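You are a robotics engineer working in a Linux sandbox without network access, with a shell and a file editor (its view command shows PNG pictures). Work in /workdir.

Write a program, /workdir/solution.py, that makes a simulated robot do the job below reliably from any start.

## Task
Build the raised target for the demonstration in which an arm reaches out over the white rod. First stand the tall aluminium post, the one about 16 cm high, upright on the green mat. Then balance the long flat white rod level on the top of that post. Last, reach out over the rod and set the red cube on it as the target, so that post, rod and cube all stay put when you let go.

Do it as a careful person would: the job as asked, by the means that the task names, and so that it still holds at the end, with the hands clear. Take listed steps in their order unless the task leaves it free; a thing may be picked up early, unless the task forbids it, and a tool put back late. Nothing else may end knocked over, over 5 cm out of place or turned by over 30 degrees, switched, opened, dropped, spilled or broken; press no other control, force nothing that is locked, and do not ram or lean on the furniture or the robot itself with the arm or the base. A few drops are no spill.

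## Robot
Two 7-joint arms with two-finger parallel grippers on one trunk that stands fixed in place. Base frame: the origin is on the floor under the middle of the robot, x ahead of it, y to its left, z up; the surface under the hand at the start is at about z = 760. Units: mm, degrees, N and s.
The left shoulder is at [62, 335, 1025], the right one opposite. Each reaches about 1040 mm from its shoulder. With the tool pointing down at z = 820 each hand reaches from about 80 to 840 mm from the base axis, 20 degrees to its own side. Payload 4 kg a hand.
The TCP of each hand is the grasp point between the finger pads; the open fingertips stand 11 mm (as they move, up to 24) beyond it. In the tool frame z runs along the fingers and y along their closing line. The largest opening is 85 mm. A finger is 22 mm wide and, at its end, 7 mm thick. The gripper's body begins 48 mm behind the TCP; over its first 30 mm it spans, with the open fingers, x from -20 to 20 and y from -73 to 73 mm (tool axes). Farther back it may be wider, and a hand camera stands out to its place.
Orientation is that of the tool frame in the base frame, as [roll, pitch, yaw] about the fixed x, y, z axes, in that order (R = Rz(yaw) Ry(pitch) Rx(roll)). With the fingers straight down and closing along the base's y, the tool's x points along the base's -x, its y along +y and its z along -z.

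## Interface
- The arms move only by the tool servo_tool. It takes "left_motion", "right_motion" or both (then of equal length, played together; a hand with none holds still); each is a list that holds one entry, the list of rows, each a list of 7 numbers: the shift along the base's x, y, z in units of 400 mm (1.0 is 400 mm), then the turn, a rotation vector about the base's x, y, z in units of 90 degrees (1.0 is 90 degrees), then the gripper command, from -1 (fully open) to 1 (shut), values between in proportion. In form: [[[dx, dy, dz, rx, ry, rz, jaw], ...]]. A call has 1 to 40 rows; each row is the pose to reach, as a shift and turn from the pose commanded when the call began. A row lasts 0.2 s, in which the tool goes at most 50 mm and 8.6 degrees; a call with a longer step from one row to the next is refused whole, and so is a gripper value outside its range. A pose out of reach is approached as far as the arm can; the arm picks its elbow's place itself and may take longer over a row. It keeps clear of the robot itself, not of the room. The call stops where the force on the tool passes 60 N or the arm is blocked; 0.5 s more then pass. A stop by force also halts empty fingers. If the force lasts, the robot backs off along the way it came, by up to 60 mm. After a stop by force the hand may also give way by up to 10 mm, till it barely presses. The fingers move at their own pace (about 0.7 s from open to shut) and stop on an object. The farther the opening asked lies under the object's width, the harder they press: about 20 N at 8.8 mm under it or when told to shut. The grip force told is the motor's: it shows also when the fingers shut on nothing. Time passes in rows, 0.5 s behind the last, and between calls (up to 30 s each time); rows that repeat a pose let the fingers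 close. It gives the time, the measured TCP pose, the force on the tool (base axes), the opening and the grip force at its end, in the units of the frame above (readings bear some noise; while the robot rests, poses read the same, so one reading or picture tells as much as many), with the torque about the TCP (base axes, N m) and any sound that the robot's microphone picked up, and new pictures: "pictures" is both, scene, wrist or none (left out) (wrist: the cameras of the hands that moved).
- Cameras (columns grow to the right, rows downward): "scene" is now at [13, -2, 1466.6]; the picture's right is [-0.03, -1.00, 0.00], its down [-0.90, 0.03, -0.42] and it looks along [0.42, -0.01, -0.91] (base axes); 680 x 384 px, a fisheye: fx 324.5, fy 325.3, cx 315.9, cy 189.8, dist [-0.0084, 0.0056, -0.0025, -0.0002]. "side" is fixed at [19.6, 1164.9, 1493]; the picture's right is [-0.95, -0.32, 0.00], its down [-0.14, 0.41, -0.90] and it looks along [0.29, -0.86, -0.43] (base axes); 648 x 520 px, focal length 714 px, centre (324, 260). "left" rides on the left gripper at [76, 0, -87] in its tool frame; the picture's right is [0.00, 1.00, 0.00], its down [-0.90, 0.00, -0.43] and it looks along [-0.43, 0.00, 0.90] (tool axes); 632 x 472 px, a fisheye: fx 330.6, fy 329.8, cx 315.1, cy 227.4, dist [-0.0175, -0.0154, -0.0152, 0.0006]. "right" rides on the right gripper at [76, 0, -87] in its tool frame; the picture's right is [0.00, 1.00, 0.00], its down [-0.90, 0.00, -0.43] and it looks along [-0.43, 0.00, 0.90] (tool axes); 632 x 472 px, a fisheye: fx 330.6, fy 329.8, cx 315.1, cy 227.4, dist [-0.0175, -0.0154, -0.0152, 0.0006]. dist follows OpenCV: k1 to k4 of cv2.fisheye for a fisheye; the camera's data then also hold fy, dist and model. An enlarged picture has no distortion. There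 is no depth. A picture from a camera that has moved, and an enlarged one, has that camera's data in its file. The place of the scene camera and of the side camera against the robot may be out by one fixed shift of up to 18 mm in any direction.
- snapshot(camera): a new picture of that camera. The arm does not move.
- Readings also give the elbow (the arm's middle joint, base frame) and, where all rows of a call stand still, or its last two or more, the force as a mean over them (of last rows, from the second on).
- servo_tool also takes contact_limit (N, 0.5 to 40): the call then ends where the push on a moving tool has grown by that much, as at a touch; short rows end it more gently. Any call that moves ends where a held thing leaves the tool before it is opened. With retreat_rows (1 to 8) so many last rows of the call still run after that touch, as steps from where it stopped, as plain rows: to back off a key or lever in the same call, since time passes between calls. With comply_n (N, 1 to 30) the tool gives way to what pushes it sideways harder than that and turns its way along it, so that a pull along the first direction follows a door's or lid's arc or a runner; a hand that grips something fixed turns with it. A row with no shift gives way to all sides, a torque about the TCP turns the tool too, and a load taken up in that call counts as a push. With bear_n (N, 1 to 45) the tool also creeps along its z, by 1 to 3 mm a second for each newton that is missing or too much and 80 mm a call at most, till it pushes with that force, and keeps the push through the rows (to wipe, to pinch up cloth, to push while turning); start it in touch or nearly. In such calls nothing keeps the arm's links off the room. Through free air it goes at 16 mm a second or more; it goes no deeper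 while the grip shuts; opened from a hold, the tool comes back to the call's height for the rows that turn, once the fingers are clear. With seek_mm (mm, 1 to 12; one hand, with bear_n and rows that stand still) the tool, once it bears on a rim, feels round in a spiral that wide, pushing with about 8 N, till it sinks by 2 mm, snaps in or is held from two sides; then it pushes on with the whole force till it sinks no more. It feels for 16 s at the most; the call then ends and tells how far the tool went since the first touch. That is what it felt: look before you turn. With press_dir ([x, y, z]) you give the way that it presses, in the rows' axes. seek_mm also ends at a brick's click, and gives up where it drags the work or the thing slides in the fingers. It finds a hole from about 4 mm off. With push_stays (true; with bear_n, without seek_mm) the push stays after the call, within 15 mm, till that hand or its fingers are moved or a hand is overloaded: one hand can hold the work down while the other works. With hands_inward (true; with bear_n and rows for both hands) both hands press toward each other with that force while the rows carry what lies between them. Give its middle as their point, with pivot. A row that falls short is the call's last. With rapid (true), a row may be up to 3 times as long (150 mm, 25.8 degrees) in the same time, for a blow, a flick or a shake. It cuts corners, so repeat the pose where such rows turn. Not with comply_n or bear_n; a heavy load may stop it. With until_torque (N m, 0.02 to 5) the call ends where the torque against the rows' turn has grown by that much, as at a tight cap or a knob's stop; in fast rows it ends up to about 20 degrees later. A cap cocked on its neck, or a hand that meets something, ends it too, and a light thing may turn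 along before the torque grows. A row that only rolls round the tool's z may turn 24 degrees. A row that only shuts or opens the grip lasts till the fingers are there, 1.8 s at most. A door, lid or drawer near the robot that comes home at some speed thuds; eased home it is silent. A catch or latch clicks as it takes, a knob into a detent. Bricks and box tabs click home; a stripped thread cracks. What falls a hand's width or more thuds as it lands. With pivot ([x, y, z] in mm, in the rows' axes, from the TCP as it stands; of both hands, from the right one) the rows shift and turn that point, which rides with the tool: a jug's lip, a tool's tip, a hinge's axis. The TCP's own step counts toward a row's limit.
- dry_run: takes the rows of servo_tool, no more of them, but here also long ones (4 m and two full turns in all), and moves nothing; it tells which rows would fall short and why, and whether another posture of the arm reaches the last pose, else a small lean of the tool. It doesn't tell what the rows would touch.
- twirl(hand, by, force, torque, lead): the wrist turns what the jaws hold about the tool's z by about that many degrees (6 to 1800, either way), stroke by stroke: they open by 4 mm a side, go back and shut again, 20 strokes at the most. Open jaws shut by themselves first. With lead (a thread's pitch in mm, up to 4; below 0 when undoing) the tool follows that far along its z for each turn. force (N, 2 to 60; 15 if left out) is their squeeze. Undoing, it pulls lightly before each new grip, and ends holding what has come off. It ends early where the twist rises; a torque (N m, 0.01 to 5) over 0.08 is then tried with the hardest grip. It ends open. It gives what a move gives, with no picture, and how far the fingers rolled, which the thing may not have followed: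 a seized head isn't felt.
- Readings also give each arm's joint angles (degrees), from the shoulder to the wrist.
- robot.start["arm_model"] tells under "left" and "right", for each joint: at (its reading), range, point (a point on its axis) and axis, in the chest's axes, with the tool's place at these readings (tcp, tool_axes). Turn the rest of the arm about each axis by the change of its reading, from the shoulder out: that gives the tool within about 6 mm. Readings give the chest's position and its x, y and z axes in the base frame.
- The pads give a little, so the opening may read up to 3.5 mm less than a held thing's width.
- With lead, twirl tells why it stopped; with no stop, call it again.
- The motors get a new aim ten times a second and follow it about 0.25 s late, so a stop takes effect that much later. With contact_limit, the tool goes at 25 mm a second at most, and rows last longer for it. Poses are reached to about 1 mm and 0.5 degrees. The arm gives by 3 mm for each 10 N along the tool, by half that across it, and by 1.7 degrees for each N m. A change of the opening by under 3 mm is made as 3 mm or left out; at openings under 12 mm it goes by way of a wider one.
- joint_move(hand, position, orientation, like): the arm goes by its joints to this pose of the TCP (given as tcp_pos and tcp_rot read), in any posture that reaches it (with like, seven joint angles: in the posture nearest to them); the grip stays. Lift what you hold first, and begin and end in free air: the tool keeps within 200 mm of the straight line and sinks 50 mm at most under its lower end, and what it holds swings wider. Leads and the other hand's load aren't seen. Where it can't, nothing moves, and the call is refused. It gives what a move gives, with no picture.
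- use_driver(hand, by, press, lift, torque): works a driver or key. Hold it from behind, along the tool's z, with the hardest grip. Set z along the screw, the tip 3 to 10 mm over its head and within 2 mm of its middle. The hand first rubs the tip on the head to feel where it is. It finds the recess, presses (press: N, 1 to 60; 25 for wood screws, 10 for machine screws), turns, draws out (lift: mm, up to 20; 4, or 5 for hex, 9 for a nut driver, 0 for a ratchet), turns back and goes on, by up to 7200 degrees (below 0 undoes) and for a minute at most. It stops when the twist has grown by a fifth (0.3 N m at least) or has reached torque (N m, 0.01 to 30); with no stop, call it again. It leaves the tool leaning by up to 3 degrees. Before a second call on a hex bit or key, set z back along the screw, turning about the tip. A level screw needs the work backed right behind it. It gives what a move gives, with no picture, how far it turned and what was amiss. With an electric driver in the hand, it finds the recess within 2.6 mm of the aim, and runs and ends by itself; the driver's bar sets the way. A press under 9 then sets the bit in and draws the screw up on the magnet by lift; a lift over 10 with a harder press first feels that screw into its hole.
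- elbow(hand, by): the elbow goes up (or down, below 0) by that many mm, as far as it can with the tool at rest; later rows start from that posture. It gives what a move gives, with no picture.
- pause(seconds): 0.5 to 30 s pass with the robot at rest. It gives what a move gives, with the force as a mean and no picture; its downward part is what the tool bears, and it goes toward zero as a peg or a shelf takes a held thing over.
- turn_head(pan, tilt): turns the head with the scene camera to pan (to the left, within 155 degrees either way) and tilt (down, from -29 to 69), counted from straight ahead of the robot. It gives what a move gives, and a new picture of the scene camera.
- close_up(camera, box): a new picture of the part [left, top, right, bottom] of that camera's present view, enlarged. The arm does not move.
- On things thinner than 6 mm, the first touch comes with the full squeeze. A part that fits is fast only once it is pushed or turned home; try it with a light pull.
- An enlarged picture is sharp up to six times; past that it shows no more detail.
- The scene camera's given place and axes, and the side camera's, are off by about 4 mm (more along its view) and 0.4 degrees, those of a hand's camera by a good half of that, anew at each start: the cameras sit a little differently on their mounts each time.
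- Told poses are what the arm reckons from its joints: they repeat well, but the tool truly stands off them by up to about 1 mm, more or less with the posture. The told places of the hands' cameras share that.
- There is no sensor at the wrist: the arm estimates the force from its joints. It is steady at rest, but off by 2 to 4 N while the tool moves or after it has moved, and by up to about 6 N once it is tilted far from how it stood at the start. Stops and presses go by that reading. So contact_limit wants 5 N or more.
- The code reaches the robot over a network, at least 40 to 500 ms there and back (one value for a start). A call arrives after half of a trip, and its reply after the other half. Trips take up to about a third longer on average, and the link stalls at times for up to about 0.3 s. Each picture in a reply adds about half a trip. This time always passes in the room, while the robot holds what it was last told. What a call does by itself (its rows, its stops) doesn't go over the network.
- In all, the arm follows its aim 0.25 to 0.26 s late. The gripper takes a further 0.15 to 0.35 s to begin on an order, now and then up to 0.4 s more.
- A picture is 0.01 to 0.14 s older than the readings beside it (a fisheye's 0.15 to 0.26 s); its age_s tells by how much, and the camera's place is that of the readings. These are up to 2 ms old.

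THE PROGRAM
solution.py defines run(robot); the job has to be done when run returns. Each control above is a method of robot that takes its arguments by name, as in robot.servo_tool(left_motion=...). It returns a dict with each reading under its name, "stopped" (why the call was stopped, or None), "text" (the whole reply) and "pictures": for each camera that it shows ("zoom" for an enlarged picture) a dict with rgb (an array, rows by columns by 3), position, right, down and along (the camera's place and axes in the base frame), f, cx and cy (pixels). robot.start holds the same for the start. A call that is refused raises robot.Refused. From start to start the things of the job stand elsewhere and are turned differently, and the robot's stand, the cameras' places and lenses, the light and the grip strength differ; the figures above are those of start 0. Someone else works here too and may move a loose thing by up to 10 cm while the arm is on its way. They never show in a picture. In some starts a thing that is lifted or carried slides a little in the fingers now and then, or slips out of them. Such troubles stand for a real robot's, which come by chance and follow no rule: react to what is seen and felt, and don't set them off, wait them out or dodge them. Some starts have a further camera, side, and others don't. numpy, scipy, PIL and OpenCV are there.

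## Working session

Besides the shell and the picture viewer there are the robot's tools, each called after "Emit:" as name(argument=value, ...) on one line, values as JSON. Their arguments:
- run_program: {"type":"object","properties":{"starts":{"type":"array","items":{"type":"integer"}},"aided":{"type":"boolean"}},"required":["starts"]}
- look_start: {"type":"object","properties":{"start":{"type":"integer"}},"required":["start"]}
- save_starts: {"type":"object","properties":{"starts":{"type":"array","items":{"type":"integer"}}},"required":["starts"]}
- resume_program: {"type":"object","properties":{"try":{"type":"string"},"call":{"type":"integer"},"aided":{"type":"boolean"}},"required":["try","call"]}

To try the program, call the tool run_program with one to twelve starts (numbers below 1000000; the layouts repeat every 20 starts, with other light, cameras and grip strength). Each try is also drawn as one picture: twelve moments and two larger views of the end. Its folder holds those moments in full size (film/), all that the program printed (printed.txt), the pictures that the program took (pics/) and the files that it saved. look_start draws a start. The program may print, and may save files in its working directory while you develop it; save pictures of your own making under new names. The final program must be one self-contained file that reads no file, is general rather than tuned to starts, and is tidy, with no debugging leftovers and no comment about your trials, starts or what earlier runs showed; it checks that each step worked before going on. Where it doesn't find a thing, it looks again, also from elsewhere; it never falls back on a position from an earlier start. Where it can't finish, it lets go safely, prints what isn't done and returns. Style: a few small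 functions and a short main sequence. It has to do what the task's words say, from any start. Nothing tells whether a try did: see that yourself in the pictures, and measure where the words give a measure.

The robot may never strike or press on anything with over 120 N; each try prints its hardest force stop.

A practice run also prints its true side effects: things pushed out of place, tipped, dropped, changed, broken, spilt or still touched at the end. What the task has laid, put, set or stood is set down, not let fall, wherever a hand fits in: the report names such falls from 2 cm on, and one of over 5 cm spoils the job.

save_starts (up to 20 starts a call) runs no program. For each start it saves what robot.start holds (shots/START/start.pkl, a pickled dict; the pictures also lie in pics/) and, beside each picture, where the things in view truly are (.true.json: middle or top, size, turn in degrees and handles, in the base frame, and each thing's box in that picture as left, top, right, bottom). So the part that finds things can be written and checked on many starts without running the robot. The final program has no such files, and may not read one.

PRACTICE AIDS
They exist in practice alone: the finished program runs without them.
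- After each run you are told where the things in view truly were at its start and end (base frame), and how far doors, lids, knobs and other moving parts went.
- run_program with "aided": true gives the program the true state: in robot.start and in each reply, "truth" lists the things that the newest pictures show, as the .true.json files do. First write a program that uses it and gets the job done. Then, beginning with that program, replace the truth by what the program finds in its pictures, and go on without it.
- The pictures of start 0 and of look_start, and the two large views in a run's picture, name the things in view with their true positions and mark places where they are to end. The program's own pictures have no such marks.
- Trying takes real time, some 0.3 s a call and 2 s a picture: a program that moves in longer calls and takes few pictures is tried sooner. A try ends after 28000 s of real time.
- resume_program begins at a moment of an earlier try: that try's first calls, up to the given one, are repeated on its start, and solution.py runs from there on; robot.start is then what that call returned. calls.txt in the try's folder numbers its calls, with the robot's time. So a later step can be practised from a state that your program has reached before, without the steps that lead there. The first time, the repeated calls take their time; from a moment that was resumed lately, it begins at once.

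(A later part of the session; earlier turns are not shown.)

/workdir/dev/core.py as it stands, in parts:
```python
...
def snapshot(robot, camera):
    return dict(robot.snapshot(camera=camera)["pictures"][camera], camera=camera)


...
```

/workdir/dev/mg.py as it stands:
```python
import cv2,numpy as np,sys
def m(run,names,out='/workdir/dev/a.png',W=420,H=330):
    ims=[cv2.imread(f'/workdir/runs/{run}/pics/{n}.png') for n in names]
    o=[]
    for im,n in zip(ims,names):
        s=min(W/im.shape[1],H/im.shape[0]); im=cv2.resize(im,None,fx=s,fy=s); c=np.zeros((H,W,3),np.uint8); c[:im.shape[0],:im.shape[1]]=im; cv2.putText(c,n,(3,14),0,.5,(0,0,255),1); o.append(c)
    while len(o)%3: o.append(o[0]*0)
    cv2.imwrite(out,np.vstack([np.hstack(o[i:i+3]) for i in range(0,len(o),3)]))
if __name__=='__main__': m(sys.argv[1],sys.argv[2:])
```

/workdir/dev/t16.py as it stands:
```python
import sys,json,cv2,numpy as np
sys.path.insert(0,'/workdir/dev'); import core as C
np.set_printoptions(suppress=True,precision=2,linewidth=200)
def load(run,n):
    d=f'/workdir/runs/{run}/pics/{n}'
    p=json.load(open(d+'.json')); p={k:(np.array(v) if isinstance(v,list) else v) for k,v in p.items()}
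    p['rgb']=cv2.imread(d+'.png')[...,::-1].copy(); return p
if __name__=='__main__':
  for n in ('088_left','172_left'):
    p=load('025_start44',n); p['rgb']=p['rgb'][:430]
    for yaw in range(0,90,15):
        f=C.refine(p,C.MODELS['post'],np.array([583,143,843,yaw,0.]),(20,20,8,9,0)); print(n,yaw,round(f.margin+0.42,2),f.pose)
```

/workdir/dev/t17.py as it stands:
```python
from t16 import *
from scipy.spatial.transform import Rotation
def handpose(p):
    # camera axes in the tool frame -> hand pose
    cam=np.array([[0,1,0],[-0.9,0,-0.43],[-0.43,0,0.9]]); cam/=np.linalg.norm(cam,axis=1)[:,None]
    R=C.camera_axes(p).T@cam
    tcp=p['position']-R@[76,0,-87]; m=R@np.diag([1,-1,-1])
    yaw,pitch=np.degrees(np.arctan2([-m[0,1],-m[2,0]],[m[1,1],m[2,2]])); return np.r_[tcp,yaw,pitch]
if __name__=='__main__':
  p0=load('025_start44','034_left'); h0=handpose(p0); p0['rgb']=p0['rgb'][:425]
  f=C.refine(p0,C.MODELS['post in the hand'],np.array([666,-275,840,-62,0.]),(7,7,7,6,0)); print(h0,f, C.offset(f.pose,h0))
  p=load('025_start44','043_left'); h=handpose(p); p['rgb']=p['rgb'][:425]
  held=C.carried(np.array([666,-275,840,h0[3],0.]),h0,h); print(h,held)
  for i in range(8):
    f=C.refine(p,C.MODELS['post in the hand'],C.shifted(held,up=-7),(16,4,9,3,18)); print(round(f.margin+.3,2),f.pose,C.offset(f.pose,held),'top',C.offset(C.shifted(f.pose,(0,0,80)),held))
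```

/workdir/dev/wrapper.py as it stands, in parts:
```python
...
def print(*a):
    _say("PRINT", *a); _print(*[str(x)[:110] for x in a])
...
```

Emit:
resume_program(try="029_start72", call=98)

```text
start 72: the program ran to its end; ended at 175 s after 1 calls; force stops 0; side effects: rod was dropped, not set down; picture: runs/031_start72/film.png
truly, at the start (base frame, mm): aluminium profile post middle [733.0, -80.0, 840.0], turned -58.0 degrees; green grid mat middle [786.0, 110.0, 761.0], turned -90.0 degrees; white rod middle [502.0, 57.0, 764.0], turned -92.0 degrees; aluminium post top top [733.0, -80.0, 920.0], turned -60.0 degrees; red cube middle [716.0, -226.0, 775.0], turned -56.0 degrees; grave key middle [537.0, -359.0, 791.0], slid to -0.0 (shut 0.0, open 3.0); esc key middle [557.0, -349.0, 793.0], slid to -0.0 (shut 0.0, open 3.0); tab key middle [522.0, -372.0, 790.0], slid to -0.0 (shut 0.0, open 3.0); caps key middle [506.0, -382.0, 788.0], slid to -0.0 (shut 0.0, open 3.0); media web key middle [585.0, -340.0, 793.0], slid to -0.0 (shut 0.0, open 1.0); ctrl key middle [471.0, -397.0, 785.0], slid to -0.0 (shut 0.0, open 3.0); one key middle [546.0, -376.0, 791.0], slid to -0.0 (shut 0.0, open 3.0); shift key middle [492.0, -395.0, 787.0], slid to -0.0 (shut 0.0, open 3.0); letter q key middle [533.0, -393.0, 790.0], slid to -0.0 (shut 0.0, open 3.0); media mail key middle [593.0, -357.0, 793.0], slid to -0.0 (shut 0.0, open 1.0); letter a key middle [518.0, -406.0, 788.0], slid to -0.0 (shut 0.0, open 3.0)
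truly, at the end (base frame, mm): aluminium profile post middle [636.0, 202.0, 843.0], turned -45.0 degrees; green grid mat middle [786.0, 110.0, 761.0], turned -90.0 degrees; white rod middle [472.0, 207.0, 764.0], turned -95.0 degrees; aluminium post top top [636.0, 202.0, 923.0], turned -47.0 degrees; red cube middle [716.0, -226.0, 775.0], turned -56.0 degrees; paper letter x middle [648.0, 337.0, 762.0], turned -90.0 degrees; grey ball stand middle [749.0, 117.0, 794.0], turned -90.0 degrees; space key middle [529.0, -512.0, 785.0], slid to -0.0 (shut 0.0, open 3.0); alt key middle [494.0, -442.0, 785.0], slid to -0.0 (shut 0.0, open 3.0); letter b key middle [540.0, -491.0, 787.0], slid to -0.0 (shut 0.0, open 3.0); letter n key middle [548.0, -508.0, 787.0], slid to -0.0 (shut 0.0, open 3.0); letter v key middle [531.0, -474.0, 787.0], slid to -0.0 (shut 0.0, open 3.0); letter m key middle [557.0, -525.0, 787.0], slid to -0.0 (shut 0.0, open 3.0); right alt key middle [564.0, -582.0, 785.0], slid to -0.0 (shut 0.0, open 3.0); letter c key middle [523.0, -457.0, 787.0], slid to -0.0 (shut 0.0, open 3.0); comma key middle [565.0, -542.0, 787.0], slid to -0.0 (shut 0.0, open 3.0)
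truly, parts that move: grave key slides from 0 (shut) to 3 (open) mm: -0 at the start, -0 to -0 on the way, -0 at the end; esc key slides from 0 (shut) to 3 (open) mm: -0 at the start, -0 to -0 on the way, -0 at the end; tab key slides from 0 (shut) to 3 (open) mm: -0 at the start, -0 to -0 on the way, -0 at the end; caps key slides from 0 (shut) to 3 (open) mm: -0 at the start, -0 to -0 on the way, -0 at the end; media web key slides from 0 (shut) to 1 (open) mm: -0 at the start, -0 to -0 on the way, -0 at the end; ctrl key slides from 0 (shut) to 3 (open) mm: -0 at the start, -0 to -0 on the way, -0 at the end; one key slides from 0 (shut) to 3 (open) mm: -0 at the start, -0 to -0 on the way, -0 at the end; shift key slides from 0 (shut) to 3 (open) mm: -0 at the start, -0 to -0 on the way, -0 at the end
clock: 173.6
left_tcp_pos: [548.9, 202.2, 989.6]
left_tcp_rot: [-179.5, 0.3, 88.1]
left_contact_force: [-2.6, 0.7, 0.5]
left_torque: [-0.06, -0.4, 0.08]
left_gripper_width: 25.9
left_grip_force: 1.1
left_joint angles: [30.2, 30.6, 26.7, 78.3, -14.0, 74.8, -91.0]
left_elbow: [249.9, 225.9, 1386.1]
right_tcp_pos: [380.2, -580.2, 1080.0]
right_tcp_rot: [179.9, 0.1, 0.1]
right_contact_force: [1.4, -0.3, -0.2]
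right_torque: [0.18, 0.1, 0.07]
right_gripper_width: 64.3
right_grip_force: 0.0
right_joint angles: [-37.9, 13.1, 0.2, 85.2, 0.1, 81.7, 38.3]
right_elbow: [132.1, -393.0, 1435.0]
left joints allow a turn about the tool's z of: [320.0, -120.0]
chest position: [-0.0, -0.0, 1024.9]
chest axes: [[1.0, 0.0, 0.0], [0.0, 1.0, 0.0], [0.0, 0.0, 1.0]]
head pan, tilt: [0.0, 53.0]
heard: thud
stopped in row 11 (left hand): the held thing left the tool; the commanded pose is now the measured one
```

Emit:
resume_program(try="029_start72", call=67)

```text
start 72: the program ran to its end; ended at 127 s after 1 calls; force stops 0; side effects: rod was dropped, not set down; picture: runs/032_start72/film.png
truly, at the start (base frame, mm): aluminium profile post middle [733.0, -80.0, 840.0], turned -58.0 degrees; green grid mat middle [786.0, 110.0, 761.0], turned -90.0 degrees; white rod middle [502.0, 57.0, 764.0], turned -92.0 degrees; aluminium post top top [733.0, -80.0, 920.0], turned -60.0 degrees; red cube middle [716.0, -226.0, 775.0], turned -56.0 degrees; grave key middle [537.0, -359.0, 791.0], slid to -0.0 (shut 0.0, open 3.0); esc key middle [557.0, -349.0, 793.0], slid to -0.0 (shut 0.0, open 3.0); tab key middle [522.0, -372.0, 790.0], slid to -0.0 (shut 0.0, open 3.0); caps key middle [506.0, -382.0, 788.0], slid to -0.0 (shut 0.0, open 3.0); media web key middle [585.0, -340.0, 793.0], slid to -0.0 (shut 0.0, open 1.0); ctrl key middle [471.0, -397.0, 785.0], slid to -0.0 (shut 0.0, open 3.0); one key middle [546.0, -376.0, 791.0], slid to -0.0 (shut 0.0, open 3.0); shift key middle [492.0, -395.0, 787.0], slid to -0.0 (shut 0.0, open 3.0); letter q key middle [533.0, -393.0, 790.0], slid to -0.0 (shut 0.0, open 3.0); media mail key middle [593.0, -357.0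, 793.0], slid to -0.0 (shut 0.0, open 1.0); letter a key middle [518.0, -406.0, 788.0], slid to -0.0 (shut 0.0, open 3.0)
truly, at the end (base frame, mm): aluminium profile post middle [636.0, 202.0, 843.0], turned -45.0 degrees; green grid mat middle [786.0, 110.0, 761.0], turned -90.0 degrees; white rod middle [502.0, 56.0, 764.0], turned -92.0 degrees; aluminium post top top [636.0, 202.0, 923.0], turned -47.0 degrees; red cube middle [716.0, -226.0, 775.0], turned -56.0 degrees; grey ball stand middle [749.0, 117.0, 794.0], turned -90.0 degrees; space key middle [529.0, -512.0, 785.0], slid to -0.0 (shut 0.0, open 3.0); alt key middle [494.0, -442.0, 785.0], slid to -0.0 (shut 0.0, open 3.0); letter b key middle [540.0, -491.0, 787.0], slid to -0.0 (shut 0.0, open 3.0); letter n key middle [548.0, -508.0, 787.0], slid to -0.0 (shut 0.0, open 3.0); letter v key middle [531.0, -474.0, 787.0], slid to -0.0 (shut 0.0, open 3.0); letter m key middle [557.0, -525.0, 787.0], slid to -0.0 (shut 0.0, open 3.0); right alt key middle [564.0, -582.0, 785.0], slid to -0.0 (shut 0.0, open 3.0); paper letter x middle [648.0, 337.0, 762.0], turned -90.0 degrees; letter c key middle [523.0, -457.0, 787.0], slid to -0.0 (shut 0.0, open 3.0); comma key middle [565.0, -542.0, 787.0], slid to -0.0 (shut 0.0, open 3.0)
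truly, parts that move: grave key slides from 0 (shut) to 3 (open) mm: -0 at the start, -0 to -0 on the way, -0 at the end; esc key slides from 0 (shut) to 3 (open) mm: -0 at the start, -0 to -0 on the way, -0 at the end; tab key slides from 0 (shut) to 3 (open) mm: -0 at the start, -0 to -0 on the way, -0 at the end; caps key slides from 0 (shut) to 3 (open) mm: -0 at the start, -0 to -0 on the way, -0 at the end; media web key slides from 0 (shut) to 1 (open) mm: -0 at the start, -0 to -0 on the way, -0 at the end; ctrl key slides from 0 (shut) to 3 (open) mm: -0 at the start, -0 to -0 on the way, -0 at the end; one key slides from 0 (shut) to 3 (open) mm: -0 at the start, -0 to -0 on the way, -0 at the end; shift key slides from 0 (shut) to 3 (open) mm: -0 at the start, -0 to -0 on the way, -0 at the end
clock: 125.7
left_tcp_pos: [502.5, 54.1, 903.5]
left_tcp_rot: [-179.7, 0.0, 87.8]
left_contact_force: [-1.5, -0.8, -1.0]
left_torque: [0.07, -0.38, -0.07]
left_gripper_width: 0.0
left_grip_force: 1.4
left_joint angles: [46.0, 37.1, 24.3, 83.6, -16.3, 63.0, -106.4]
left_elbow: [241.9, 149.9, 1359.1]
right_tcp_pos: [380.1, -580.3, 1080.0]
right_tcp_rot: [179.9, 0.1, 0.1]
right_contact_force: [1.4, 0.5, 0.7]
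right_torque: [-0.01, 0.11, -0.01]
right_gripper_width: 64.8
right_grip_force: 0.0
right_joint angles: [-37.9, 13.1, 0.2, 85.2, 0.1, 81.7, 38.3]
right_elbow: [132.1, -393.0, 1435.0]
left joints allow a turn about the tool's z of: [340.0, -100.0]
chest position: [-0.0, -0.0, 1024.9]
chest axes: [[1.0, 0.0, 0.0], [0.0, 1.0, 0.0], [0.0, 0.0, 1.0]]
head pan, tilt: [0.0, 53.0]
stopped in row 6 (left hand): the held thing left the tool; the commanded pose is now the measured one
```

```bash
cd /workdir; for d in runs/02[4-9]*; do n=$(grep -c "left the tool" $d/printed.txt); [ $n -gt 0 ] && echo $d $n $(grep "left the tool" $d/printed.txt | sed 's/.*in row \([0-9]*\) (\(.\).*/\2\1/' | tr '\n' ' '); done
```

```text
runs/024_start31 5 l5 l16 l2 r12 r11
runs/025_start40 4 r20 l12 l10 l11
runs/025_start41 3 r4 r5 r6
runs/025_start42 2 l1 l5
runs/025_start49 2 r5 r1
runs/026_start57 1 l11
runs/026_start58 3 l12 l11 l12
runs/027_start58 1 l12
runs/028_start58 1 l23
runs/028_start64 2 l5 l22
runs/028_start67 1 l7
runs/028_start68 2 r5 l4
runs/029_start72 7 l6 l11 l7 l4 l4 l10 l4
runs/029_start73 4 l12 r5 r5 r16
runs/029_start75 3 l13 r7 r6
runs/029_start76 1 l1
runs/029_start79 2 r10 r7
```

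```bash
cd /workdir; cat > solution.py <<'E'
import cv2, numpy as np
def show(tag, r):
    print(tag, r["clock"], r["left_tcp_pos"], r["left_tcp_rot"], "w", r["left_gripper_width"], "g", r["left_grip_force"], "F", r["left_contact_force"], r.get("stopped"))
    for t in r.get("truth") or []:
        if t["name"] == "white rod": print("   ", {k: v for k, v in t.items() if k not in ("box",)})
def run(robot):
    show("start", robot.start)
    r = robot.snapshot(camera="left"); show("snap", r)
    robot.close_up(camera="left", box=[215, 240, 415, 390])
    for i in range(8):
        r = robot.servo_tool(left_motion=[[[0, 0, k * 5 / 400, 0, 0, 0, 1] for k in range(1, 5)]], pictures="wrist"); show(i, r)
        if r["stopped"]: break
E
```

```text
(no output)
```

Emit:
resume_program(try="029_start72", call=64, aided=true)

```text
start 72: the program crashed; ended at 122 s after 1 calls; force stops 0; side effects: rod is still touched; picture: runs/033_start72/film.png
truly, at the start (base frame, mm): aluminium profile post middle [733.0, -80.0, 840.0], turned -58.0 degrees; green grid mat middle [786.0, 110.0, 761.0], turned -90.0 degrees; white rod middle [502.0, 57.0, 764.0], turned -92.0 degrees; aluminium post top top [733.0, -80.0, 920.0], turned -60.0 degrees; red cube middle [716.0, -226.0, 775.0], turned -56.0 degrees; grave key middle [537.0, -359.0, 791.0], slid to -0.0 (shut 0.0, open 3.0); esc key middle [557.0, -349.0, 793.0], slid to -0.0 (shut 0.0, open 3.0); tab key middle [522.0, -372.0, 790.0], slid to -0.0 (shut 0.0, open 3.0); caps key middle [506.0, -382.0, 788.0], slid to -0.0 (shut 0.0, open 3.0); media web key middle [585.0, -340.0, 793.0], slid to -0.0 (shut 0.0, open 1.0); ctrl key middle [471.0, -397.0, 785.0], slid to -0.0 (shut 0.0,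 open 3.0); one key middle [546.0, -376.0, 791.0], slid to -0.0 (shut 0.0, open 3.0); shift key middle [492.0, -395.0, 787.0], slid to -0.0 (shut 0.0, open 3.0); letter q key middle [533.0, -393.0, 790.0], slid to -0.0 (shut 0.0, open 3.0); media mail key middle [593.0, -357.0, 793.0], slid to -0.0 (shut 0.0, open 1.0); letter a key middle [518.0, -406.0, 788.0], slid to -0.0 (shut 0.0, open 3.0)
truly, at the end (base frame, mm): aluminium profile post middle [636.0, 202.0, 843.0], turned -45.0 degrees; green grid mat middle [786.0, 110.0, 761.0], turned -90.0 degrees; white rod middle [503.0, 57.0, 764.0], turned -92.0 degrees; aluminium post top top [636.0, 202.0, 923.0], turned -47.0 degrees; red cube middle [716.0, -226.0, 775.0], turned -56.0 degrees; grey ball stand middle [749.0, 117.0, 794.0], turned -90.0 degrees; paper letter x middle [648.0, 337.0, 762.0], turned -90.0 degrees; black notched shim middle [822.0, 149.0, 764.0], turned -90.0 degrees; space key middle [529.0, -512.0, 785.0], slid to -0.0 (shut 0.0, open 3.0); alt key middle [494.0, -442.0, 785.0], slid to -0.0 (shut 0.0, open 3.0); letter b key middle [540.0, -491.0, 787.0], slid to -0.0 (shut 0.0, open 3.0); letter n key middle [548.0, -508.0, 787.0], slid to -0.0 (shut 0.0, open 3.0); letter v key middle [531.0, -474.0, 787.0], slid to -0.0 (shut 0.0, open 3.0); letter m key middle [557.0, -525.0, 787.0], slid to -0.0 (shut 0.0, open 3.0); right alt key middle [564.0, -582.0, 785.0], slid to -0.0 (shut 0.0, open 3.0); letter c key middle [523.0, -457.0, 787.0], slid to -0.0 (shut 0.0, open 3.0)
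truly, parts that move: grave key slides from 0 (shut) to 3 (open) mm: -0 at the start, -0 to -0 on the way, -0 at the end; esc key slides from 0 (shut) to 3 (open) mm: -0 at the start, -0 to -0 on the way, -0 at the end; tab key slides from 0 (shut) to 3 (open) mm: -0 at the start, -0 to -0 on the way, -0 at the end; caps key slides from 0 (shut) to 3 (open) mm: -0 at the start, -0 to -0 on the way, -0 at the end; media web key slides from 0 (shut) to 1 (open) mm: -0 at the start, -0 to -0 on the way, -0 at the end; ctrl key slides from 0 (shut) to 3 (open) mm: -0 at the start, -0 to -0 on the way, -0 at the end; one key slides from 0 (shut) to 3 (open) mm: -0 at the start, -0 to -0 on the way, -0 at the end; shift key slides from 0 (shut) to 3 (open) mm: -0 at the start, -0 to -0 on the way, -0 at the end
start 121.9 [502.4, 54.1, 783.6] [180.0, 0.0, 87.8] w 40.0 g 28.1 F [-1.5, 1.0, 2.2] None
    {'name': 'white rod', 'centre': [503.0, 57.0, 764.0], 'size': [454.0, 40.0, 8.0], 'yaw': -92.0, 'tilt': 0, 'foot_top_z': [760.0, 768.0]}
Traceback (most recent call last):
  File "solution.py", line 8, in run
    r = robot.snapshot(camera="left"); show("snap", r)
                                       ~~~~^^^^^^^^^^^
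  File "solution.py", line 3, in show
    print(tag, r["clock"], r["left_tcp_pos"], r["left_tcp_rot"], "w", r["left_gripper_width"], "g", r["left_grip_force"], "F", r["left_contact_force"], r.get("stopped"))
               ~^^^^^^^^^
KeyError: 'clock'
```

```bash
cd /workdir; cat > solution.py <<'E'
import cv2, numpy as np
def show(tag, r):
    print(tag, r["clock"], r["left_tcp_pos"], "w", r["left_gripper_width"], "g", r["left_grip_force"], "F", r["left_contact_force"], (r.get("stopped") or "")[:60],
          [(t["centre"], t["tilt"]) for t in r.get("truth") or [] if t["name"] == "white rod"])
def run(robot):
    show("start", robot.start)
    for i in range(10):
        r = robot.servo_tool(left_motion=[[[0, 0, k * 5 / 400, 0, 0, 0, 1] for k in range(1, 5)]], pictures="wrist"); show(i, r)
        if r["stopped"]: break
E
```

```text
(no output)
```

Emit:
resume_program(try="029_start72", call=64, aided=true)

```text
start 72: the program ran to its end; ended at 137 s after 10 calls; force stops 0; side effects: rod is still touched; picture: runs/034_start72/film.png
truly, at the start (base frame, mm): aluminium profile post middle [733.0, -80.0, 840.0], turned -58.0 degrees; green grid mat middle [786.0, 110.0, 761.0], turned -90.0 degrees; white rod middle [502.0, 57.0, 764.0], turned -92.0 degrees; aluminium post top top [733.0, -80.0, 920.0], turned -60.0 degrees; red cube middle [716.0, -226.0, 775.0], turned -56.0 degrees; grave key middle [537.0, -359.0, 791.0], slid to -0.0 (shut 0.0, open 3.0); esc key middle [557.0, -349.0, 793.0], slid to -0.0 (shut 0.0, open 3.0); tab key middle [522.0, -372.0, 790.0], slid to -0.0 (shut 0.0, open 3.0); caps key middle [506.0, -382.0, 788.0], slid to -0.0 (shut 0.0, open 3.0); media web key middle [585.0, -340.0, 793.0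], slid to -0.0 (shut 0.0, open 1.0); ctrl key middle [471.0, -397.0, 785.0], slid to -0.0 (shut 0.0, open 3.0); one key middle [546.0, -376.0, 791.0], slid to -0.0 (shut 0.0, open 3.0); shift key middle [492.0, -395.0, 787.0], slid to -0.0 (shut 0.0, open 3.0); letter q key middle [533.0, -393.0, 790.0], slid to -0.0 (shut 0.0, open 3.0); media mail key middle [593.0, -357.0, 793.0], slid to -0.0 (shut 0.0, open 1.0); letter a key middle [518.0, -406.0, 788.0], slid to -0.0 (shut 0.0, open 3.0)
truly, at the end (base frame, mm): aluminium profile post middle [636.0, 202.0, 843.0], turned -45.0 degrees; green grid mat middle [786.0, 110.0, 761.0], turned -90.0 degrees; white rod middle [503.0, 57.0, 963.0], turned -92.0 degrees; aluminium post top top [636.0, 202.0, 923.0], turned -47.0 degrees; red cube middle [716.0, -226.0, 775.0], turned -56.0 degrees; grey ball stand middle [749.0, 117.0, 794.0], turned -90.0 degrees; space key middle [529.0, -512.0, 785.0], slid to -0.0 (shut 0.0, open 3.0); alt key middle [494.0, -442.0, 785.0], slid to -0.0 (shut 0.0, open 3.0); letter b key middle [540.0, -491.0, 787.0], slid to -0.0 (shut 0.0, open 3.0); letter n key middle [548.0, -508.0, 787.0], slid to -0.0 (shut 0.0, open 3.0); letter v key middle [531.0, -474.0, 787.0], slid to -0.0 (shut 0.0, open 3.0); letter m key middle [557.0, -525.0, 787.0], slid to -0.0 (shut 0.0, open 3.0); right alt key middle [564.0, -582.0, 785.0], slid to -0.0 (shut 0.0, open 3.0); letter c key middle [523.0, -457.0, 787.0], slid to -0.0 (shut 0.0, open 3.0); comma key middle [565.0, -542.0, 787.0], slid to -0.0 (shut 0.0, open 3.0); fn key middle [483.0, -421.0, 785.0], slid to -0.0 (shut 0.0, open 3.0)
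truly, parts that move: grave key slides from 0 (shut) to 3 (open) mm: -0 at the start, -0 to -0 on the way, -0 at the end; esc key slides from 0 (shut) to 3 (open) mm: -0 at the start, -0 to -0 on the way, -0 at the end; tab key slides from 0 (shut) to 3 (open) mm: -0 at the start, -0 to -0 on the way, -0 at the end; caps key slides from 0 (shut) to 3 (open) mm: -0 at the start, -0 to -0 on the way, -0 at the end; media web key slides from 0 (shut) to 1 (open) mm: -0 at the start, -0 to -0 on the way, -0 at the end; ctrl key slides from 0 (shut) to 3 (open) mm: -0 at the start, -0 to -0 on the way, -0 at the end; one key slides from 0 (shut) to 3 (open) mm: -0 at the start, -0 to -0 on the way, -0 at the end; shift key slides from 0 (shut) to 3 (open) mm: -0 at the start, -0 to -0 on the way, -0 at the end
start 121.9 [502.4, 54.1, 783.6] w 40.0 g 28.1 F [-1.5, 1.0, 2.2]  [([503.0, 57.0, 764.0], 0)]
0 123.3 [502.0, 54.6, 802.7] w 40.0 g 27.6 F [0.1, 0.4, -2.6]  [([503.0, 57.0, 783.0], 0)]
1 124.8 [501.9, 54.2, 823.4] w 40.0 g 27.9 F [-1.5, 0.4, -1.9]  [([503.0, 57.0, 804.0], 0)]
2 126.2 [502.3, 54.5, 843.1] w 40.0 g 27.7 F [-0.5, 0.8, -0.6]  [([503.0, 57.0, 823.0], 0)]
3 127.7 [502.0, 54.3, 863.1] w 40.0 g 27.8 F [-0.6, 0.7, 0.2]  [([503.0, 57.0, 843.0], 0)]
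4 129.3 [502.5, 54.2, 883.3] w 40.0 g 27.6 F [-3.2, -0.9, -1.0]  [([503.0, 57.0, 864.0], 0)]
5 130.7 [501.9, 54.4, 903.4] w 40.0 g 27.8 F [-2.1, 1.1, -0.3]  [([503.0, 57.0, 884.0], 0)]
6 132.1 [501.7, 54.7, 923.9] w 40.0 g 27.8 F [-1.6, -0.4, 0.1]  [([503.0, 57.0, 904.0], 0)]
7 133.6 [502.3, 54.4, 943.3] w 40.0 g 28.0 F [-0.3, 0.7, -0.7]  [([503.0, 57.0, 924.0], 0)]
8 135.0 [502.2, 54.2, 964.0] w 40.0 g 27.6 F [-1.9, 1.6, -2.2]  [([503.0, 57.0, 944.0], 0)]
9 136.5 [502.0, 54.4, 983.2] w 40.0 g 27.8 F [-0.4, -0.3, -1.0]  [([503.0, 57.0, 963.0], 0)]
```

```bash
cd /workdir; cat > solution.py <<'E'
def run(robot):
    r = robot.start
    print(r["left_tcp_pos"], r["left_gripper_width"], r["text"][-200:])
    robot.pause(seconds=1)
E
cat runs/028_start64/calls.txt | awk '{printf "%s:%s:%s ", $1,$2,substr($4,1,3)}' | fold -w 200; echo; cat runs/028_start58/calls.txt | awk '{printf "%s:%s:%s ", $1,$2,substr($4,1,3)}' | fold -w 200
```

```text
1:0.9:ser 2:5.2:ser 3:9.6:ser 4:16.5:joi 5:17.4:ser 6:21.9:ser 7:26.3:ser 8:28.3:joi 9:30.0:tur 10:30.3:sna 11:36.5:clo 12:46.3:clo 13:49.8:clo 14:52.5:clo 15:53.1:clo 16:57.1:clo 17:58.5:dry 18:64.9:
ser 19:66.0:ser 20:66.2:sna 21:71.2:clo 22:77.5:dry 23:78.5:ser 24:78.7:sna 25:85.2:clo 26:91.3:ser 27:91.5:sna 28:95.4:ser 29:95.6:sna 30:99.5:ser 31:101.7:ser 32:103.3:ser 33:105.5:ser 34:107.2:ser 
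35:114.0:ser 36:115.1:joi 37:116.4:tur 38:116.7:sna 39:122.9:clo 40:132.3:clo 41:133.5:clo 42:136.9:clo 43:139.8:clo 44:140.4:clo 45:144.2:clo 46:145.5:dry 47:151.8:ser 48:152.9:ser 49:153.1:sna 50:15
6.8:clo 51:161.8:dry 52:162.7:ser 53:163.0:sna 54:166.2:clo 55:172.0:ser 56:172.2:sna 57:175.9:ser 58:176.1:sna 59:179.1:ser 60:180.1:ser 61:181.8:ser 62:183.8:ser 63:187.7:ser 64:191.5:ser 65:191.7:s
na 66:193.5:ser 67:195.1:ser 68:199.6:ser 69:201.2:ser 70:203.3:ser 71:205.0:ser 72:209.2:ser 73:213.0:joi 74:214.2:tur 75:214.6:sna 76:214.9:clo 77:217.4:clo 78:218.0:clo 79:218.5:clo 80:220.6:clo 81
:222.8:clo 82:223.4:clo 83:224.0:clo 84:227.3:clo 85:228.1:dry 86:233.8:ser 87:234.0:sna 88:235.9:clo 89:236.6:dry 90:237.5:ser 91:237.8:sna 92:239.6:clo 93:240.1:clo 94:240.6:clo 95:243.8:ser 96:244.
1:sna 97:246.8:ser 98:247.1:sna 99:248.8:ser 100:249.8:ser 101:255.2:ser 102:256.2:ser 103:258.2:ser 104:259.7:ser 105:260.6:ser 106:263.6:ser 107:268.5:ser 108:270.0:ser 109:271.6:ser 110:275.3:ser 1
11:277.5:joi 112:278.7:tur 113:279.1:sna 114:279.4:clo 115:281.4:clo 116:284.4:clo 117:286.9:clo 118:290.4:clo 119:291.1:dry 120:292.6:ser 121:296.7:ser 122:296.9:sna 123:299.0:clo 124:299.5:clo 125:3
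00.1:dry 126:301.2:ser 127:301.5:sna 128:303.5:clo 129:304.1:clo 130:304.7:clo 131:305.2:clo 132:308.4:ser 133:308.7:sna 134:311.1:ser 135:314.8:ser 136:315.8:joi 137:317.0:tur 138:317.3:sna 139:317.7
:clo 140:319.5:clo 141:322.3:clo 142:324.2:clo 143:324.7:clo 144:325.3:clo 145:328.7:clo 146:329.4:dry 147:333.3:ser 148:333.5:sna 149:335.5:clo 150:336.2:dry 151:337.1:ser 152:337.4:sna 153:339.3:clo
 154:339.8:clo 155:340.4:clo 156:343.7:ser 157:344.0:sna 158:346.8:ser 159:347.0:sna 160:349.2:ser 161:350.1:ser 162:355.4:ser 163:356.3:ser 164:358.3:ser 165:359.8:ser 166:360.8:ser 167:363.7:ser 168
:365.4:ser 169:368.8:ser 170:369.0:sna 171:371.7:ser 172:372.9:ser 173:377.4:ser 174:378.9:ser 175:380.8:ser 176:382.1:ser 177:386.6:ser 178:388.1:joi 179:389.4:tur 180:389.7:sna 181:390.1:clo 182:392
.4:clo 183:393.1:clo 184:393.8:clo 185:396.8:clo 186:397.5:dry 187:400.8:ser 188:402.4:ser 189:402.6:sna 190:405.4:clo 191:407.3:ser 192:407.5:sna 193:410.8:ser 194:411.0:sna 195:413.3:ser 196:414.9:s
er 197:418.0:ser 198:424.1:ser 199:428.4:ser 200:429.4:ser 201:430.7:ser 202:434.6:ser 203:435.5:ser 204:438.5:ser 205:439.6:ser 206:442.5:ser 207:443.4:ser 208:446.2:ser 209:447.7:ser 210:450.0:ser 2
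11:451.3:ser 212:456.9:ser 213:460.3:joi 214:461.6:tur 215:461.9:sna 216:462.3:clo 
1:4.8:ser 2:9.1:ser 3:11.0:joi 4:15.4:ser 5:19.8:ser 6:21.3:joi 7:22.8:tur 8:23.2:sna 9:29.6:clo 10:40.9:clo 11:45.2:clo 12:48.3:clo 13:49.0:clo 14:53.0:clo 15:54.3:dry 16:60.3:ser 17:61.5:ser 18:61.7
:sna 19:66.9:clo 20:73.6:ser 21:73.8:sna 22:77.7:ser 23:78.0:sna 24:81.5:ser 25:82.6:ser 26:84.3:ser 27:86.5:ser 28:91.9:ser 29:93.5:ser 30:95.0:ser 31:98.8:ser 32:100.5:joi 33:101.8:tur 34:102.2:sna 
35:108.4:clo 36:117.8:clo 37:121.3:clo 38:124.3:clo 39:124.9:clo 40:125.7:clo 41:126.5:clo 42:130.3:clo 43:131.5:dry 44:135.5:ser 45:136.7:ser 46:137.0:sna 47:143.0:clo 48:148.5:ser 49:148.8:sna 50:15
2.7:ser 51:153.0:sna 52:156.1:ser 53:157.1:ser 54:158.9:ser 55:159.8:ser 56:162.0:ser 57:162.3:sna 58:164.2:ser 59:166.0:ser 60:171.0:ser 61:172.6:ser 62:174.6:ser 63:176.1:ser 64:179.6:ser 65:180.7:j
oi 66:182.0:tur 67:182.4:sna 68:182.8:clo 69:185.2:clo 70:188.0:clo 71:190.5:clo 72:193.6:clo 73:194.5:dry 74:199.1:ser 75:199.3:sna 76:201.2:clo 77:201.8:clo 78:202.3:clo 79:205.6:ser 80:205.8:sna 81
:208.7:ser 82:209.0:sna 83:210.9:ser 84:211.9:ser 85:216.9:ser 86:217.8:ser 87:220.0:ser 88:221.5:ser 89:224.9:ser 90:228.6:ser 91:230.7:ser 92:231.7:ser 93:232.0:sna 94:235.0:ser 95:236.1:ser 96:240.
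3:ser 97:242.3:ser 98:244.5:ser 99:245.7:ser 100:250.0:ser 101:257.0:joi 102:258.3:tur 103:258.7:sna 104:259.2:clo 105:262.5:clo 106:263.2:clo 107:263.9:clo 108:267.2:clo 109:268.0:dry 110:273.8:ser 1
11:275.7:ser 112:276.0:sna 113:278.8:clo 114:279.4:dry 115:280.4:ser 116:280.7:sna 117:283.6:clo 118:285.7:ser 119:285.9:sna 120:289.2:ser 121:289.5:sna 122:292.0:ser 123:293.5:ser 124:296.5:ser 125:3
03.1:ser 126:305.1:ser 127:306.1:ser 128:307.3:ser 129:311.5:ser 130:313.1:ser 131:315.1:ser 132:316.3:ser 133:320.9:ser 134:323.0:joi 135:324.2:tur 136:324.7:sna 137:325.1:clo 
```

Emit:
resume_program(try="028_start64", call=107)

```text
start 64: the program ran to its end; ended at 270 s after 1 calls; force stops 0; side effects: rod was dropped, not set down; picture: runs/035_start64/film.png
truly, at the start (base frame, mm): aluminium profile post middle [666.0, -275.0, 840.0], turned -62.0 degrees; green grid mat middle [736.0, 60.0, 761.0], turned -90.0 degrees; white rod middle [439.0, -152.0, 764.0], turned -3.0 degrees; aluminium post top top [666.0, -275.0, 920.0], turned -64.0 degrees; red cube middle [579.0, -240.0, 775.0], turned -87.0 degrees; grave key middle [487.0, -409.0, 791.0], slid to -0.0 (shut 0.0, open 3.0); esc key middle [507.0, -399.0, 793.0], slid to -0.0 (shut 0.0, open 3.0); tab key middle [472.0, -422.0, 790.0], slid to -0.0 (shut 0.0, open 3.0); caps key middle [456.0, -432.0, 788.0], slid to -0.0 (shut 0.0, open 3.0); one key middle [496.0, -426.0, 791.0], slid to -0.0 (shut 0.0, open 3.0); media web key middle [535.0, -390.0, 793.0], slid to -0.0 (shut 0.0, open 1.0); shift key middle [442.0, -445.0, 787.0], slid to -0.0 (shut 0.0, open 3.0); letter q key middle [483.0, -443.0, 790.0], slid to -0.0 (shut 0.0, open 3.0); ctrl key middle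 [421.0, -447.0, 785.0], slid to -0.0 (shut 0.0, open 3.0); media mail key middle [543.0, -407.0, 793.0], slid to -0.0 (shut 0.0, open 1.0); two key middle [504.0, -443.0, 791.0], slid to -0.0 (shut 0.0, open 3.0)
truly, at the end (base frame, mm): aluminium profile post middle [586.0, 156.0, 843.0], turned -60.0 degrees; green grid mat middle [736.0, 60.0, 761.0], turned -90.0 degrees; white rod middle [449.0, 112.0, 766.0], turned -27.0 degrees; aluminium post top top [586.0, 156.0, 923.0], turned -62.0 degrees; red cube middle [579.0, -240.0, 775.0], turned -87.0 degrees; paper letter x middle [598.0, 287.0, 762.0], turned -90.0 degrees; grey ball stand middle [699.0, 67.0, 794.0], turned -90.0 degrees; space key middle [479.0, -562.0, 785.0], slid to -0.0 (shut 0.0, open 3.0); alt key middle [444.0, -492.0, 785.0], slid to -0.0 (shut 0.0, open 3.0); letter v key middle [481.0, -524.0, 787.0], slid to -0.0 (shut 0.0, open 3.0); letter b key middle [490.0, -541.0, 787.0], slid to -0.0 (shut 0.0, open 3.0); letter c key middle [473.0, -507.0, 787.0], slid to -0.0 (shut 0.0, open 3.0); letter n key middle [498.0, -558.0, 787.0], slid to -0.0 (shut 0.0, open 3.0); letter x key middle [464.0, -490.0, 787.0], slid to -0.0 (shut 0.0, open 3.0); fn key middle [433.0, -471.0, 785.0], slid to -0.0 (shut 0.0, open 3.0); letter m key middle [507.0, -575.0, 787.0], slid to -0.0 (shut 0.0, open 3.0)
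truly, parts that move: grave key slides from 0 (shut) to 3 (open) mm: -0 at the start, -0 to -0 on the way, -0 at the end; esc key slides from 0 (shut) to 3 (open) mm: -0 at the start, -0 to -0 on the way, -0 at the end; tab key slides from 0 (shut) to 3 (open) mm: -0 at the start, -0 to -0 on the way, -0 at the end; caps key slides from 0 (shut) to 3 (open) mm: -0 at the start, -0 to -0 on the way, -0 at the end; one key slides from 0 (shut) to 3 (open) mm: -0 at the start, -0 to -0 on the way, -0 at the end; media web key slides from 0 (shut) to 1 (open) mm: -0 at the start, -0 to -0 on the way, -0 at the end; shift key slides from 0 (shut) to 3 (open) mm: -0 at the start, -0 to -0 on the way, -0 at the end; letter q key slides from 0 (shut) to 3 (open) mm: -0 at the start, -0 to -0 on the way, -0 at the end
[501.6, 153.4, 989.3] 20.3 .7]
chest axes: [[1.0, 0.0, 0.0], [0.0, 1.0, 0.0], [0.0, 0.0, 1.0]]
head pan, tilt: [-0.1, 52.9]
stopped in row 22 (left hand): the held thing left the tool; the commanded pose is now the measured one
```

Emit:
resume_program(try="029_start72", call=275)

```text
start 72: the program ran to its end; ended at 447 s after 1 calls; force stops 0; side effects: none; picture: runs/036_start72/film.png
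truly, at the start (base frame, mm): aluminium profile post middle [733.0, -80.0, 840.0], turned -58.0 degrees; green grid mat middle [786.0, 110.0, 761.0], turned -90.0 degrees; white rod middle [502.0, 57.0, 764.0], turned -92.0 degrees; aluminium post top top [733.0, -80.0, 920.0], turned -60.0 degrees; red cube middle [716.0, -226.0, 775.0], turned -56.0 degrees; grave key middle [537.0, -359.0, 791.0], slid to -0.0 (shut 0.0, open 3.0); esc key middle [557.0, -349.0, 793.0], slid to -0.0 (shut 0.0, open 3.0); tab key middle [522.0, -372.0, 790.0], slid to -0.0 (shut 0.0, open 3.0); caps key middle [506.0, -382.0, 788.0], slid to -0.0 (shut 0.0, open 3.0); media web key middle [585.0, -340.0, 793.0], slid to -0.0 (shut 0.0, open 1.0); ctrl key middle [471.0, -397.0, 785.0], slid to -0.0 (shut 0.0, open 3.0); one key middle [546.0, -376.0, 791.0], slid to -0.0 (shut 0.0, open 3.0); shift key middle [492.0, -395.0, 787.0], slid to -0.0 (shut 0.0, open 3.0); letter q key middle [533.0, -393.0, 790.0], slid to -0.0 (shut 0.0, open 3.0); media mail key middle [593.0, -357.0, 793.0], slid to -0.0 (shut 0.0, open 1.0); letter a key middle [518.0, -406.0, 788.0], slid to -0.0 (shut 0.0, open 3.0)
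truly, at the end (base frame, mm): aluminium profile post middle [636.0, 202.0, 843.0], turned -45.0 degrees; green grid mat middle [786.0, 110.0, 761.0], turned -90.0 degrees; white rod middle [427.0, 377.0, 764.0], turned -57.0 degrees; aluminium post top top [636.0, 202.0, 923.0], turned -47.0 degrees; red cube middle [716.0, -226.0, 775.0], turned -56.0 degrees; grey ball stand middle [749.0, 117.0, 794.0], turned -90.0 degrees; paper letter x middle [648.0, 337.0, 762.0], turned -90.0 degrees; black notched shim middle [822.0, 149.0, 764.0], turned -90.0 degrees; black notched shim middle [905.0, 149.0, 764.0], turned -90.0 degrees; space key middle [529.0, -512.0, 785.0], slid to -0.0 (shut 0.0, open 3.0); alt key middle [494.0, -442.0, 785.0], slid to -0.0 (shut 0.0, open 3.0); letter b key middle [540.0, -491.0, 787.0], slid to -0.0 (shut 0.0, open 3.0); letter n key middle [548.0, -508.0, 787.0], slid to -0.0 (shut 0.0, open 3.0); letter v key middle [531.0, -474.0, 787.0], slid to -0.0 (shut 0.0, open 3.0); letter m key middle [557.0, -525.0, 787.0], slid to -0.0 (shut 0.0, open 3.0); right alt key middle [564.0, -582.0, 785.0], slid to -0.0 (shut 0.0, open 3.0)
truly, parts that move: grave key slides from 0 (shut) to 3 (open) mm: -0 at the start, -0 to -0 on the way, -0 at the end; esc key slides from 0 (shut) to 3 (open) mm: -0 at the start, -0 to -0 on the way, -0 at the end; tab key slides from 0 (shut) to 3 (open) mm: -0 at the start, -0 to -0 on the way, -0 at the end; caps key slides from 0 (shut) to 3 (open) mm: -0 at the start, -0 to -0 on the way, -0 at the end; media web key slides from 0 (shut) to 1 (open) mm: -0 at the start, -0 to -0 on the way, -0 at the end; ctrl key slides from 0 (shut) to 3 (open) mm: -0 at the start, -0 to -0 on the way, -0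 at the end; one key slides from 0 (shut) to 3 (open) mm: -0 at the start, -0 to -0 on the way, -0 at the end; shift key slides from 0 (shut) to 3 (open) mm: -0 at the start, -0 to -0 on the way, -0 at the end
[635.9, 201.0, 947.4] 0.0 0.0, 1.0]]
head pan, tilt: [0.0, 53.0]
stopped in row 20 (left hand): the force on the tool changed by as much as was asked; the commanded pose now lies on the row's line, as far along as the tool got
```

```bash
cd /workdir/dev; ls ../runs/029_start72/film; python - <<'E'
import cv2,numpy as np,glob
R='/workdir/runs/029_start72/'
fs=sorted(glob.glob(R+'film/*'))
ims=[cv2.imread(R+'pics/307_left.png'),cv2.imread(R+'pics/296_left.png'),cv2.imread(fs[9]),cv2.imread(R+'pics/319_zoom.png') if __import__('os').path.exists(R+'pics/319_zoom.png') else cv2.imread(R+'pics/318_scene.png')]
o=[]
for im in ims:
    s=min(632/im.shape[1],472/im.shape[0]); im=cv2.resize(im,None,fx=s,fy=s); c=np.zeros((472,632,3),np.uint8); c[:im.shape[0],:im.shape[1]]=im; o.append(c)
cv2.imwrite('a.png',np.vstack([np.hstack(o[:2]),np.hstack(o[2:])]))
E
```

```text
00_0s.png
01_32s.png
02_83s.png
03_112s.png
04_143s.png
05_225s.png
06_269s.png
07_355s.png
08_399s.png
09_447s.png
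10_508s.png
11_520s.png
```

View /workdir/dev/a.png

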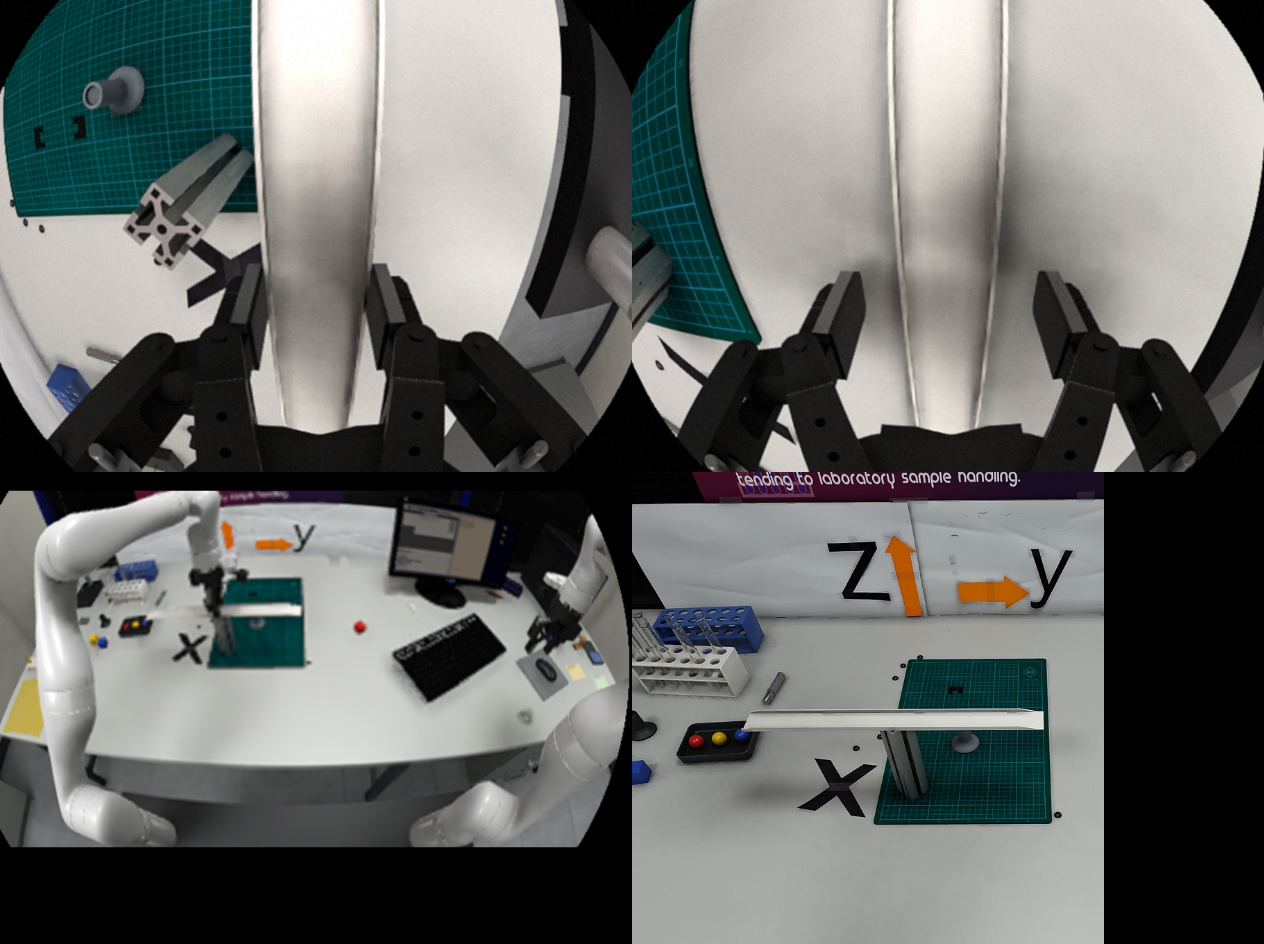

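```bash
cd /workdir/dev; cat ../runs/029_start75/printed.txt | cut -c1-90; python - <<'E'
import os,mg
run='029_start75'
fs=sorted(f[:-4] for f in os.listdir(f'/workdir/runs/{run}/pics') if f.endswith(('_left.png','_right.png')))
from t17 import *
sc=sorted(f[:-4] for f in os.listdir(f'/workdir/runs/{run}/pics') if f.endswith('_scene.png'))
for n in sorted(fs[2:]+sc): print(n,handpose(load(run,n)).round(0) if n in fs else '', end='\n' if n in fs else ' ')
E
```

```text
Setback: stopped in row 13 (left hand): the held thing left the tool; the commanded pose i
Setback: stopped in row 7 (right hand): the held thing left the tool; the commanded pose i
Setback: the post is not where it was expected
Setback: the post is not where it was expected
Setback: the post in the hand is not where it was expected
Setback: the post in the hand is not where it was expected
Setback: the post in the hand is not where it was expected
Setback: the post is not where it was expected
Setback: stopped in row 6 (right hand): the held thing left the tool; the commanded pose i
Setback: the post in the hand is not where it was expected
Post, rod and cube are in place.
000_scene  010_scene  011_scene  024_left [ 778.    3. 1013.  -51.  -55.]
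029_left [ 778.  -10. 1012.  -50.  -55.]
033_left [803. -42. 926. -50. -55.]
035_left [832. -75. 895. -50. -55.]
048_scene  049_scene  067_right [497.  21. 910. 152.  20.]
072_right [494.   6. 910. 153.  20.]
076_right [508.  -2. 839. 153.  20.]
078_right [530. -12. 788. 153.  20.]
089_scene  090_scene  106_right [491.  12. 910. 154.  20.]
110_right [489.  -3. 910. 153.  20.]
114_right [501.  -9. 838. 154.  20.]
120_scene  121_scene  136_right [539. -13. 898. 154.  -5.]
140_right [486.  -1. 910. 154.  20.]
144_right [499.  -8. 838. 154.  20.]
149_scene  150_scene  166_right [490.  12. 910. 154.  20.]
170_right [485.  -1. 910. 154.  20.]
173_right [500.  -8. 839. 154.  20.]
176_right [519. -18. 788. 154.  20.]
181_scene  182_scene  198_right [491.  12. 910. 154.  20.]
202_right [538. -28. 899. 154.  -5.]
205_right [532. -24. 841. 154.  -5.]
207_right [523. -21. 788. 154.  -5.]
213_scene  214_scene  227_right [539. -14. 897. 153.  -5.]
231_right [484.   0. 911. 154.  20.]
235_right [500.  -9. 838. 153.  20.]
237_right [520. -18. 788. 154.  20.]
242_scene  243_scene  258_right [491.  12. 910. 154.  20.]
262_right [488.  -2. 911. 154.  20.]
265_right [501.  -9. 838. 154.  20.]
271_scene  272_scene  285_right [521.  -4. 898. 154.   5.]
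289_right [536. -26. 897. 154.  -5.]
292_right [531. -24. 841. 154.  -5.]
295_right [524. -21. 787. 154.  -5.]
304_scene  305_scene  318_right [508.  29. 898. 158.   5.]
322_right [524.   6. 898. 159.  -5.]
325_right [515.  10. 841. 158.  -5.]
327_right [505.  14. 788. 159.  -5.]
332_scene  333_scene  343_right [508.  28. 897. 158.   5.]
348_right [473.  27. 910. 159.  20.]
351_right [490.  20. 840. 159.  20.]
353_right [513.  11. 787. 159.  20.]
359_right [595. 234. 972.  30. -70.]
369_scene  370_scene  379_left [ 393.  223. 1049.  -99.  -19.]
384_left [389. 212. 840. -99.  -0.]
386_left [387. 213. 794. -99.  -0.]
398_left [516. 238. 993. -90.  -0.]
407_scene  408_scene  418_left [ 556. -151.  918. -101.  -15.]
424_left [ 517. -189.  917.  -10.  -15.]
427_left [ 531. -192.  850.  -11.  -15.]
429_left [ 545. -194.  798.  -11.  -15.]
444_scene  445_scene  
```

```bash
cd /workdir/dev; python mg.py 029_start75 090_scene 110_right 114_right 144_right 176_right 207_right 237_right 265_right 295_right 327_right 353_right 359_right
```

```text
(no output)
```

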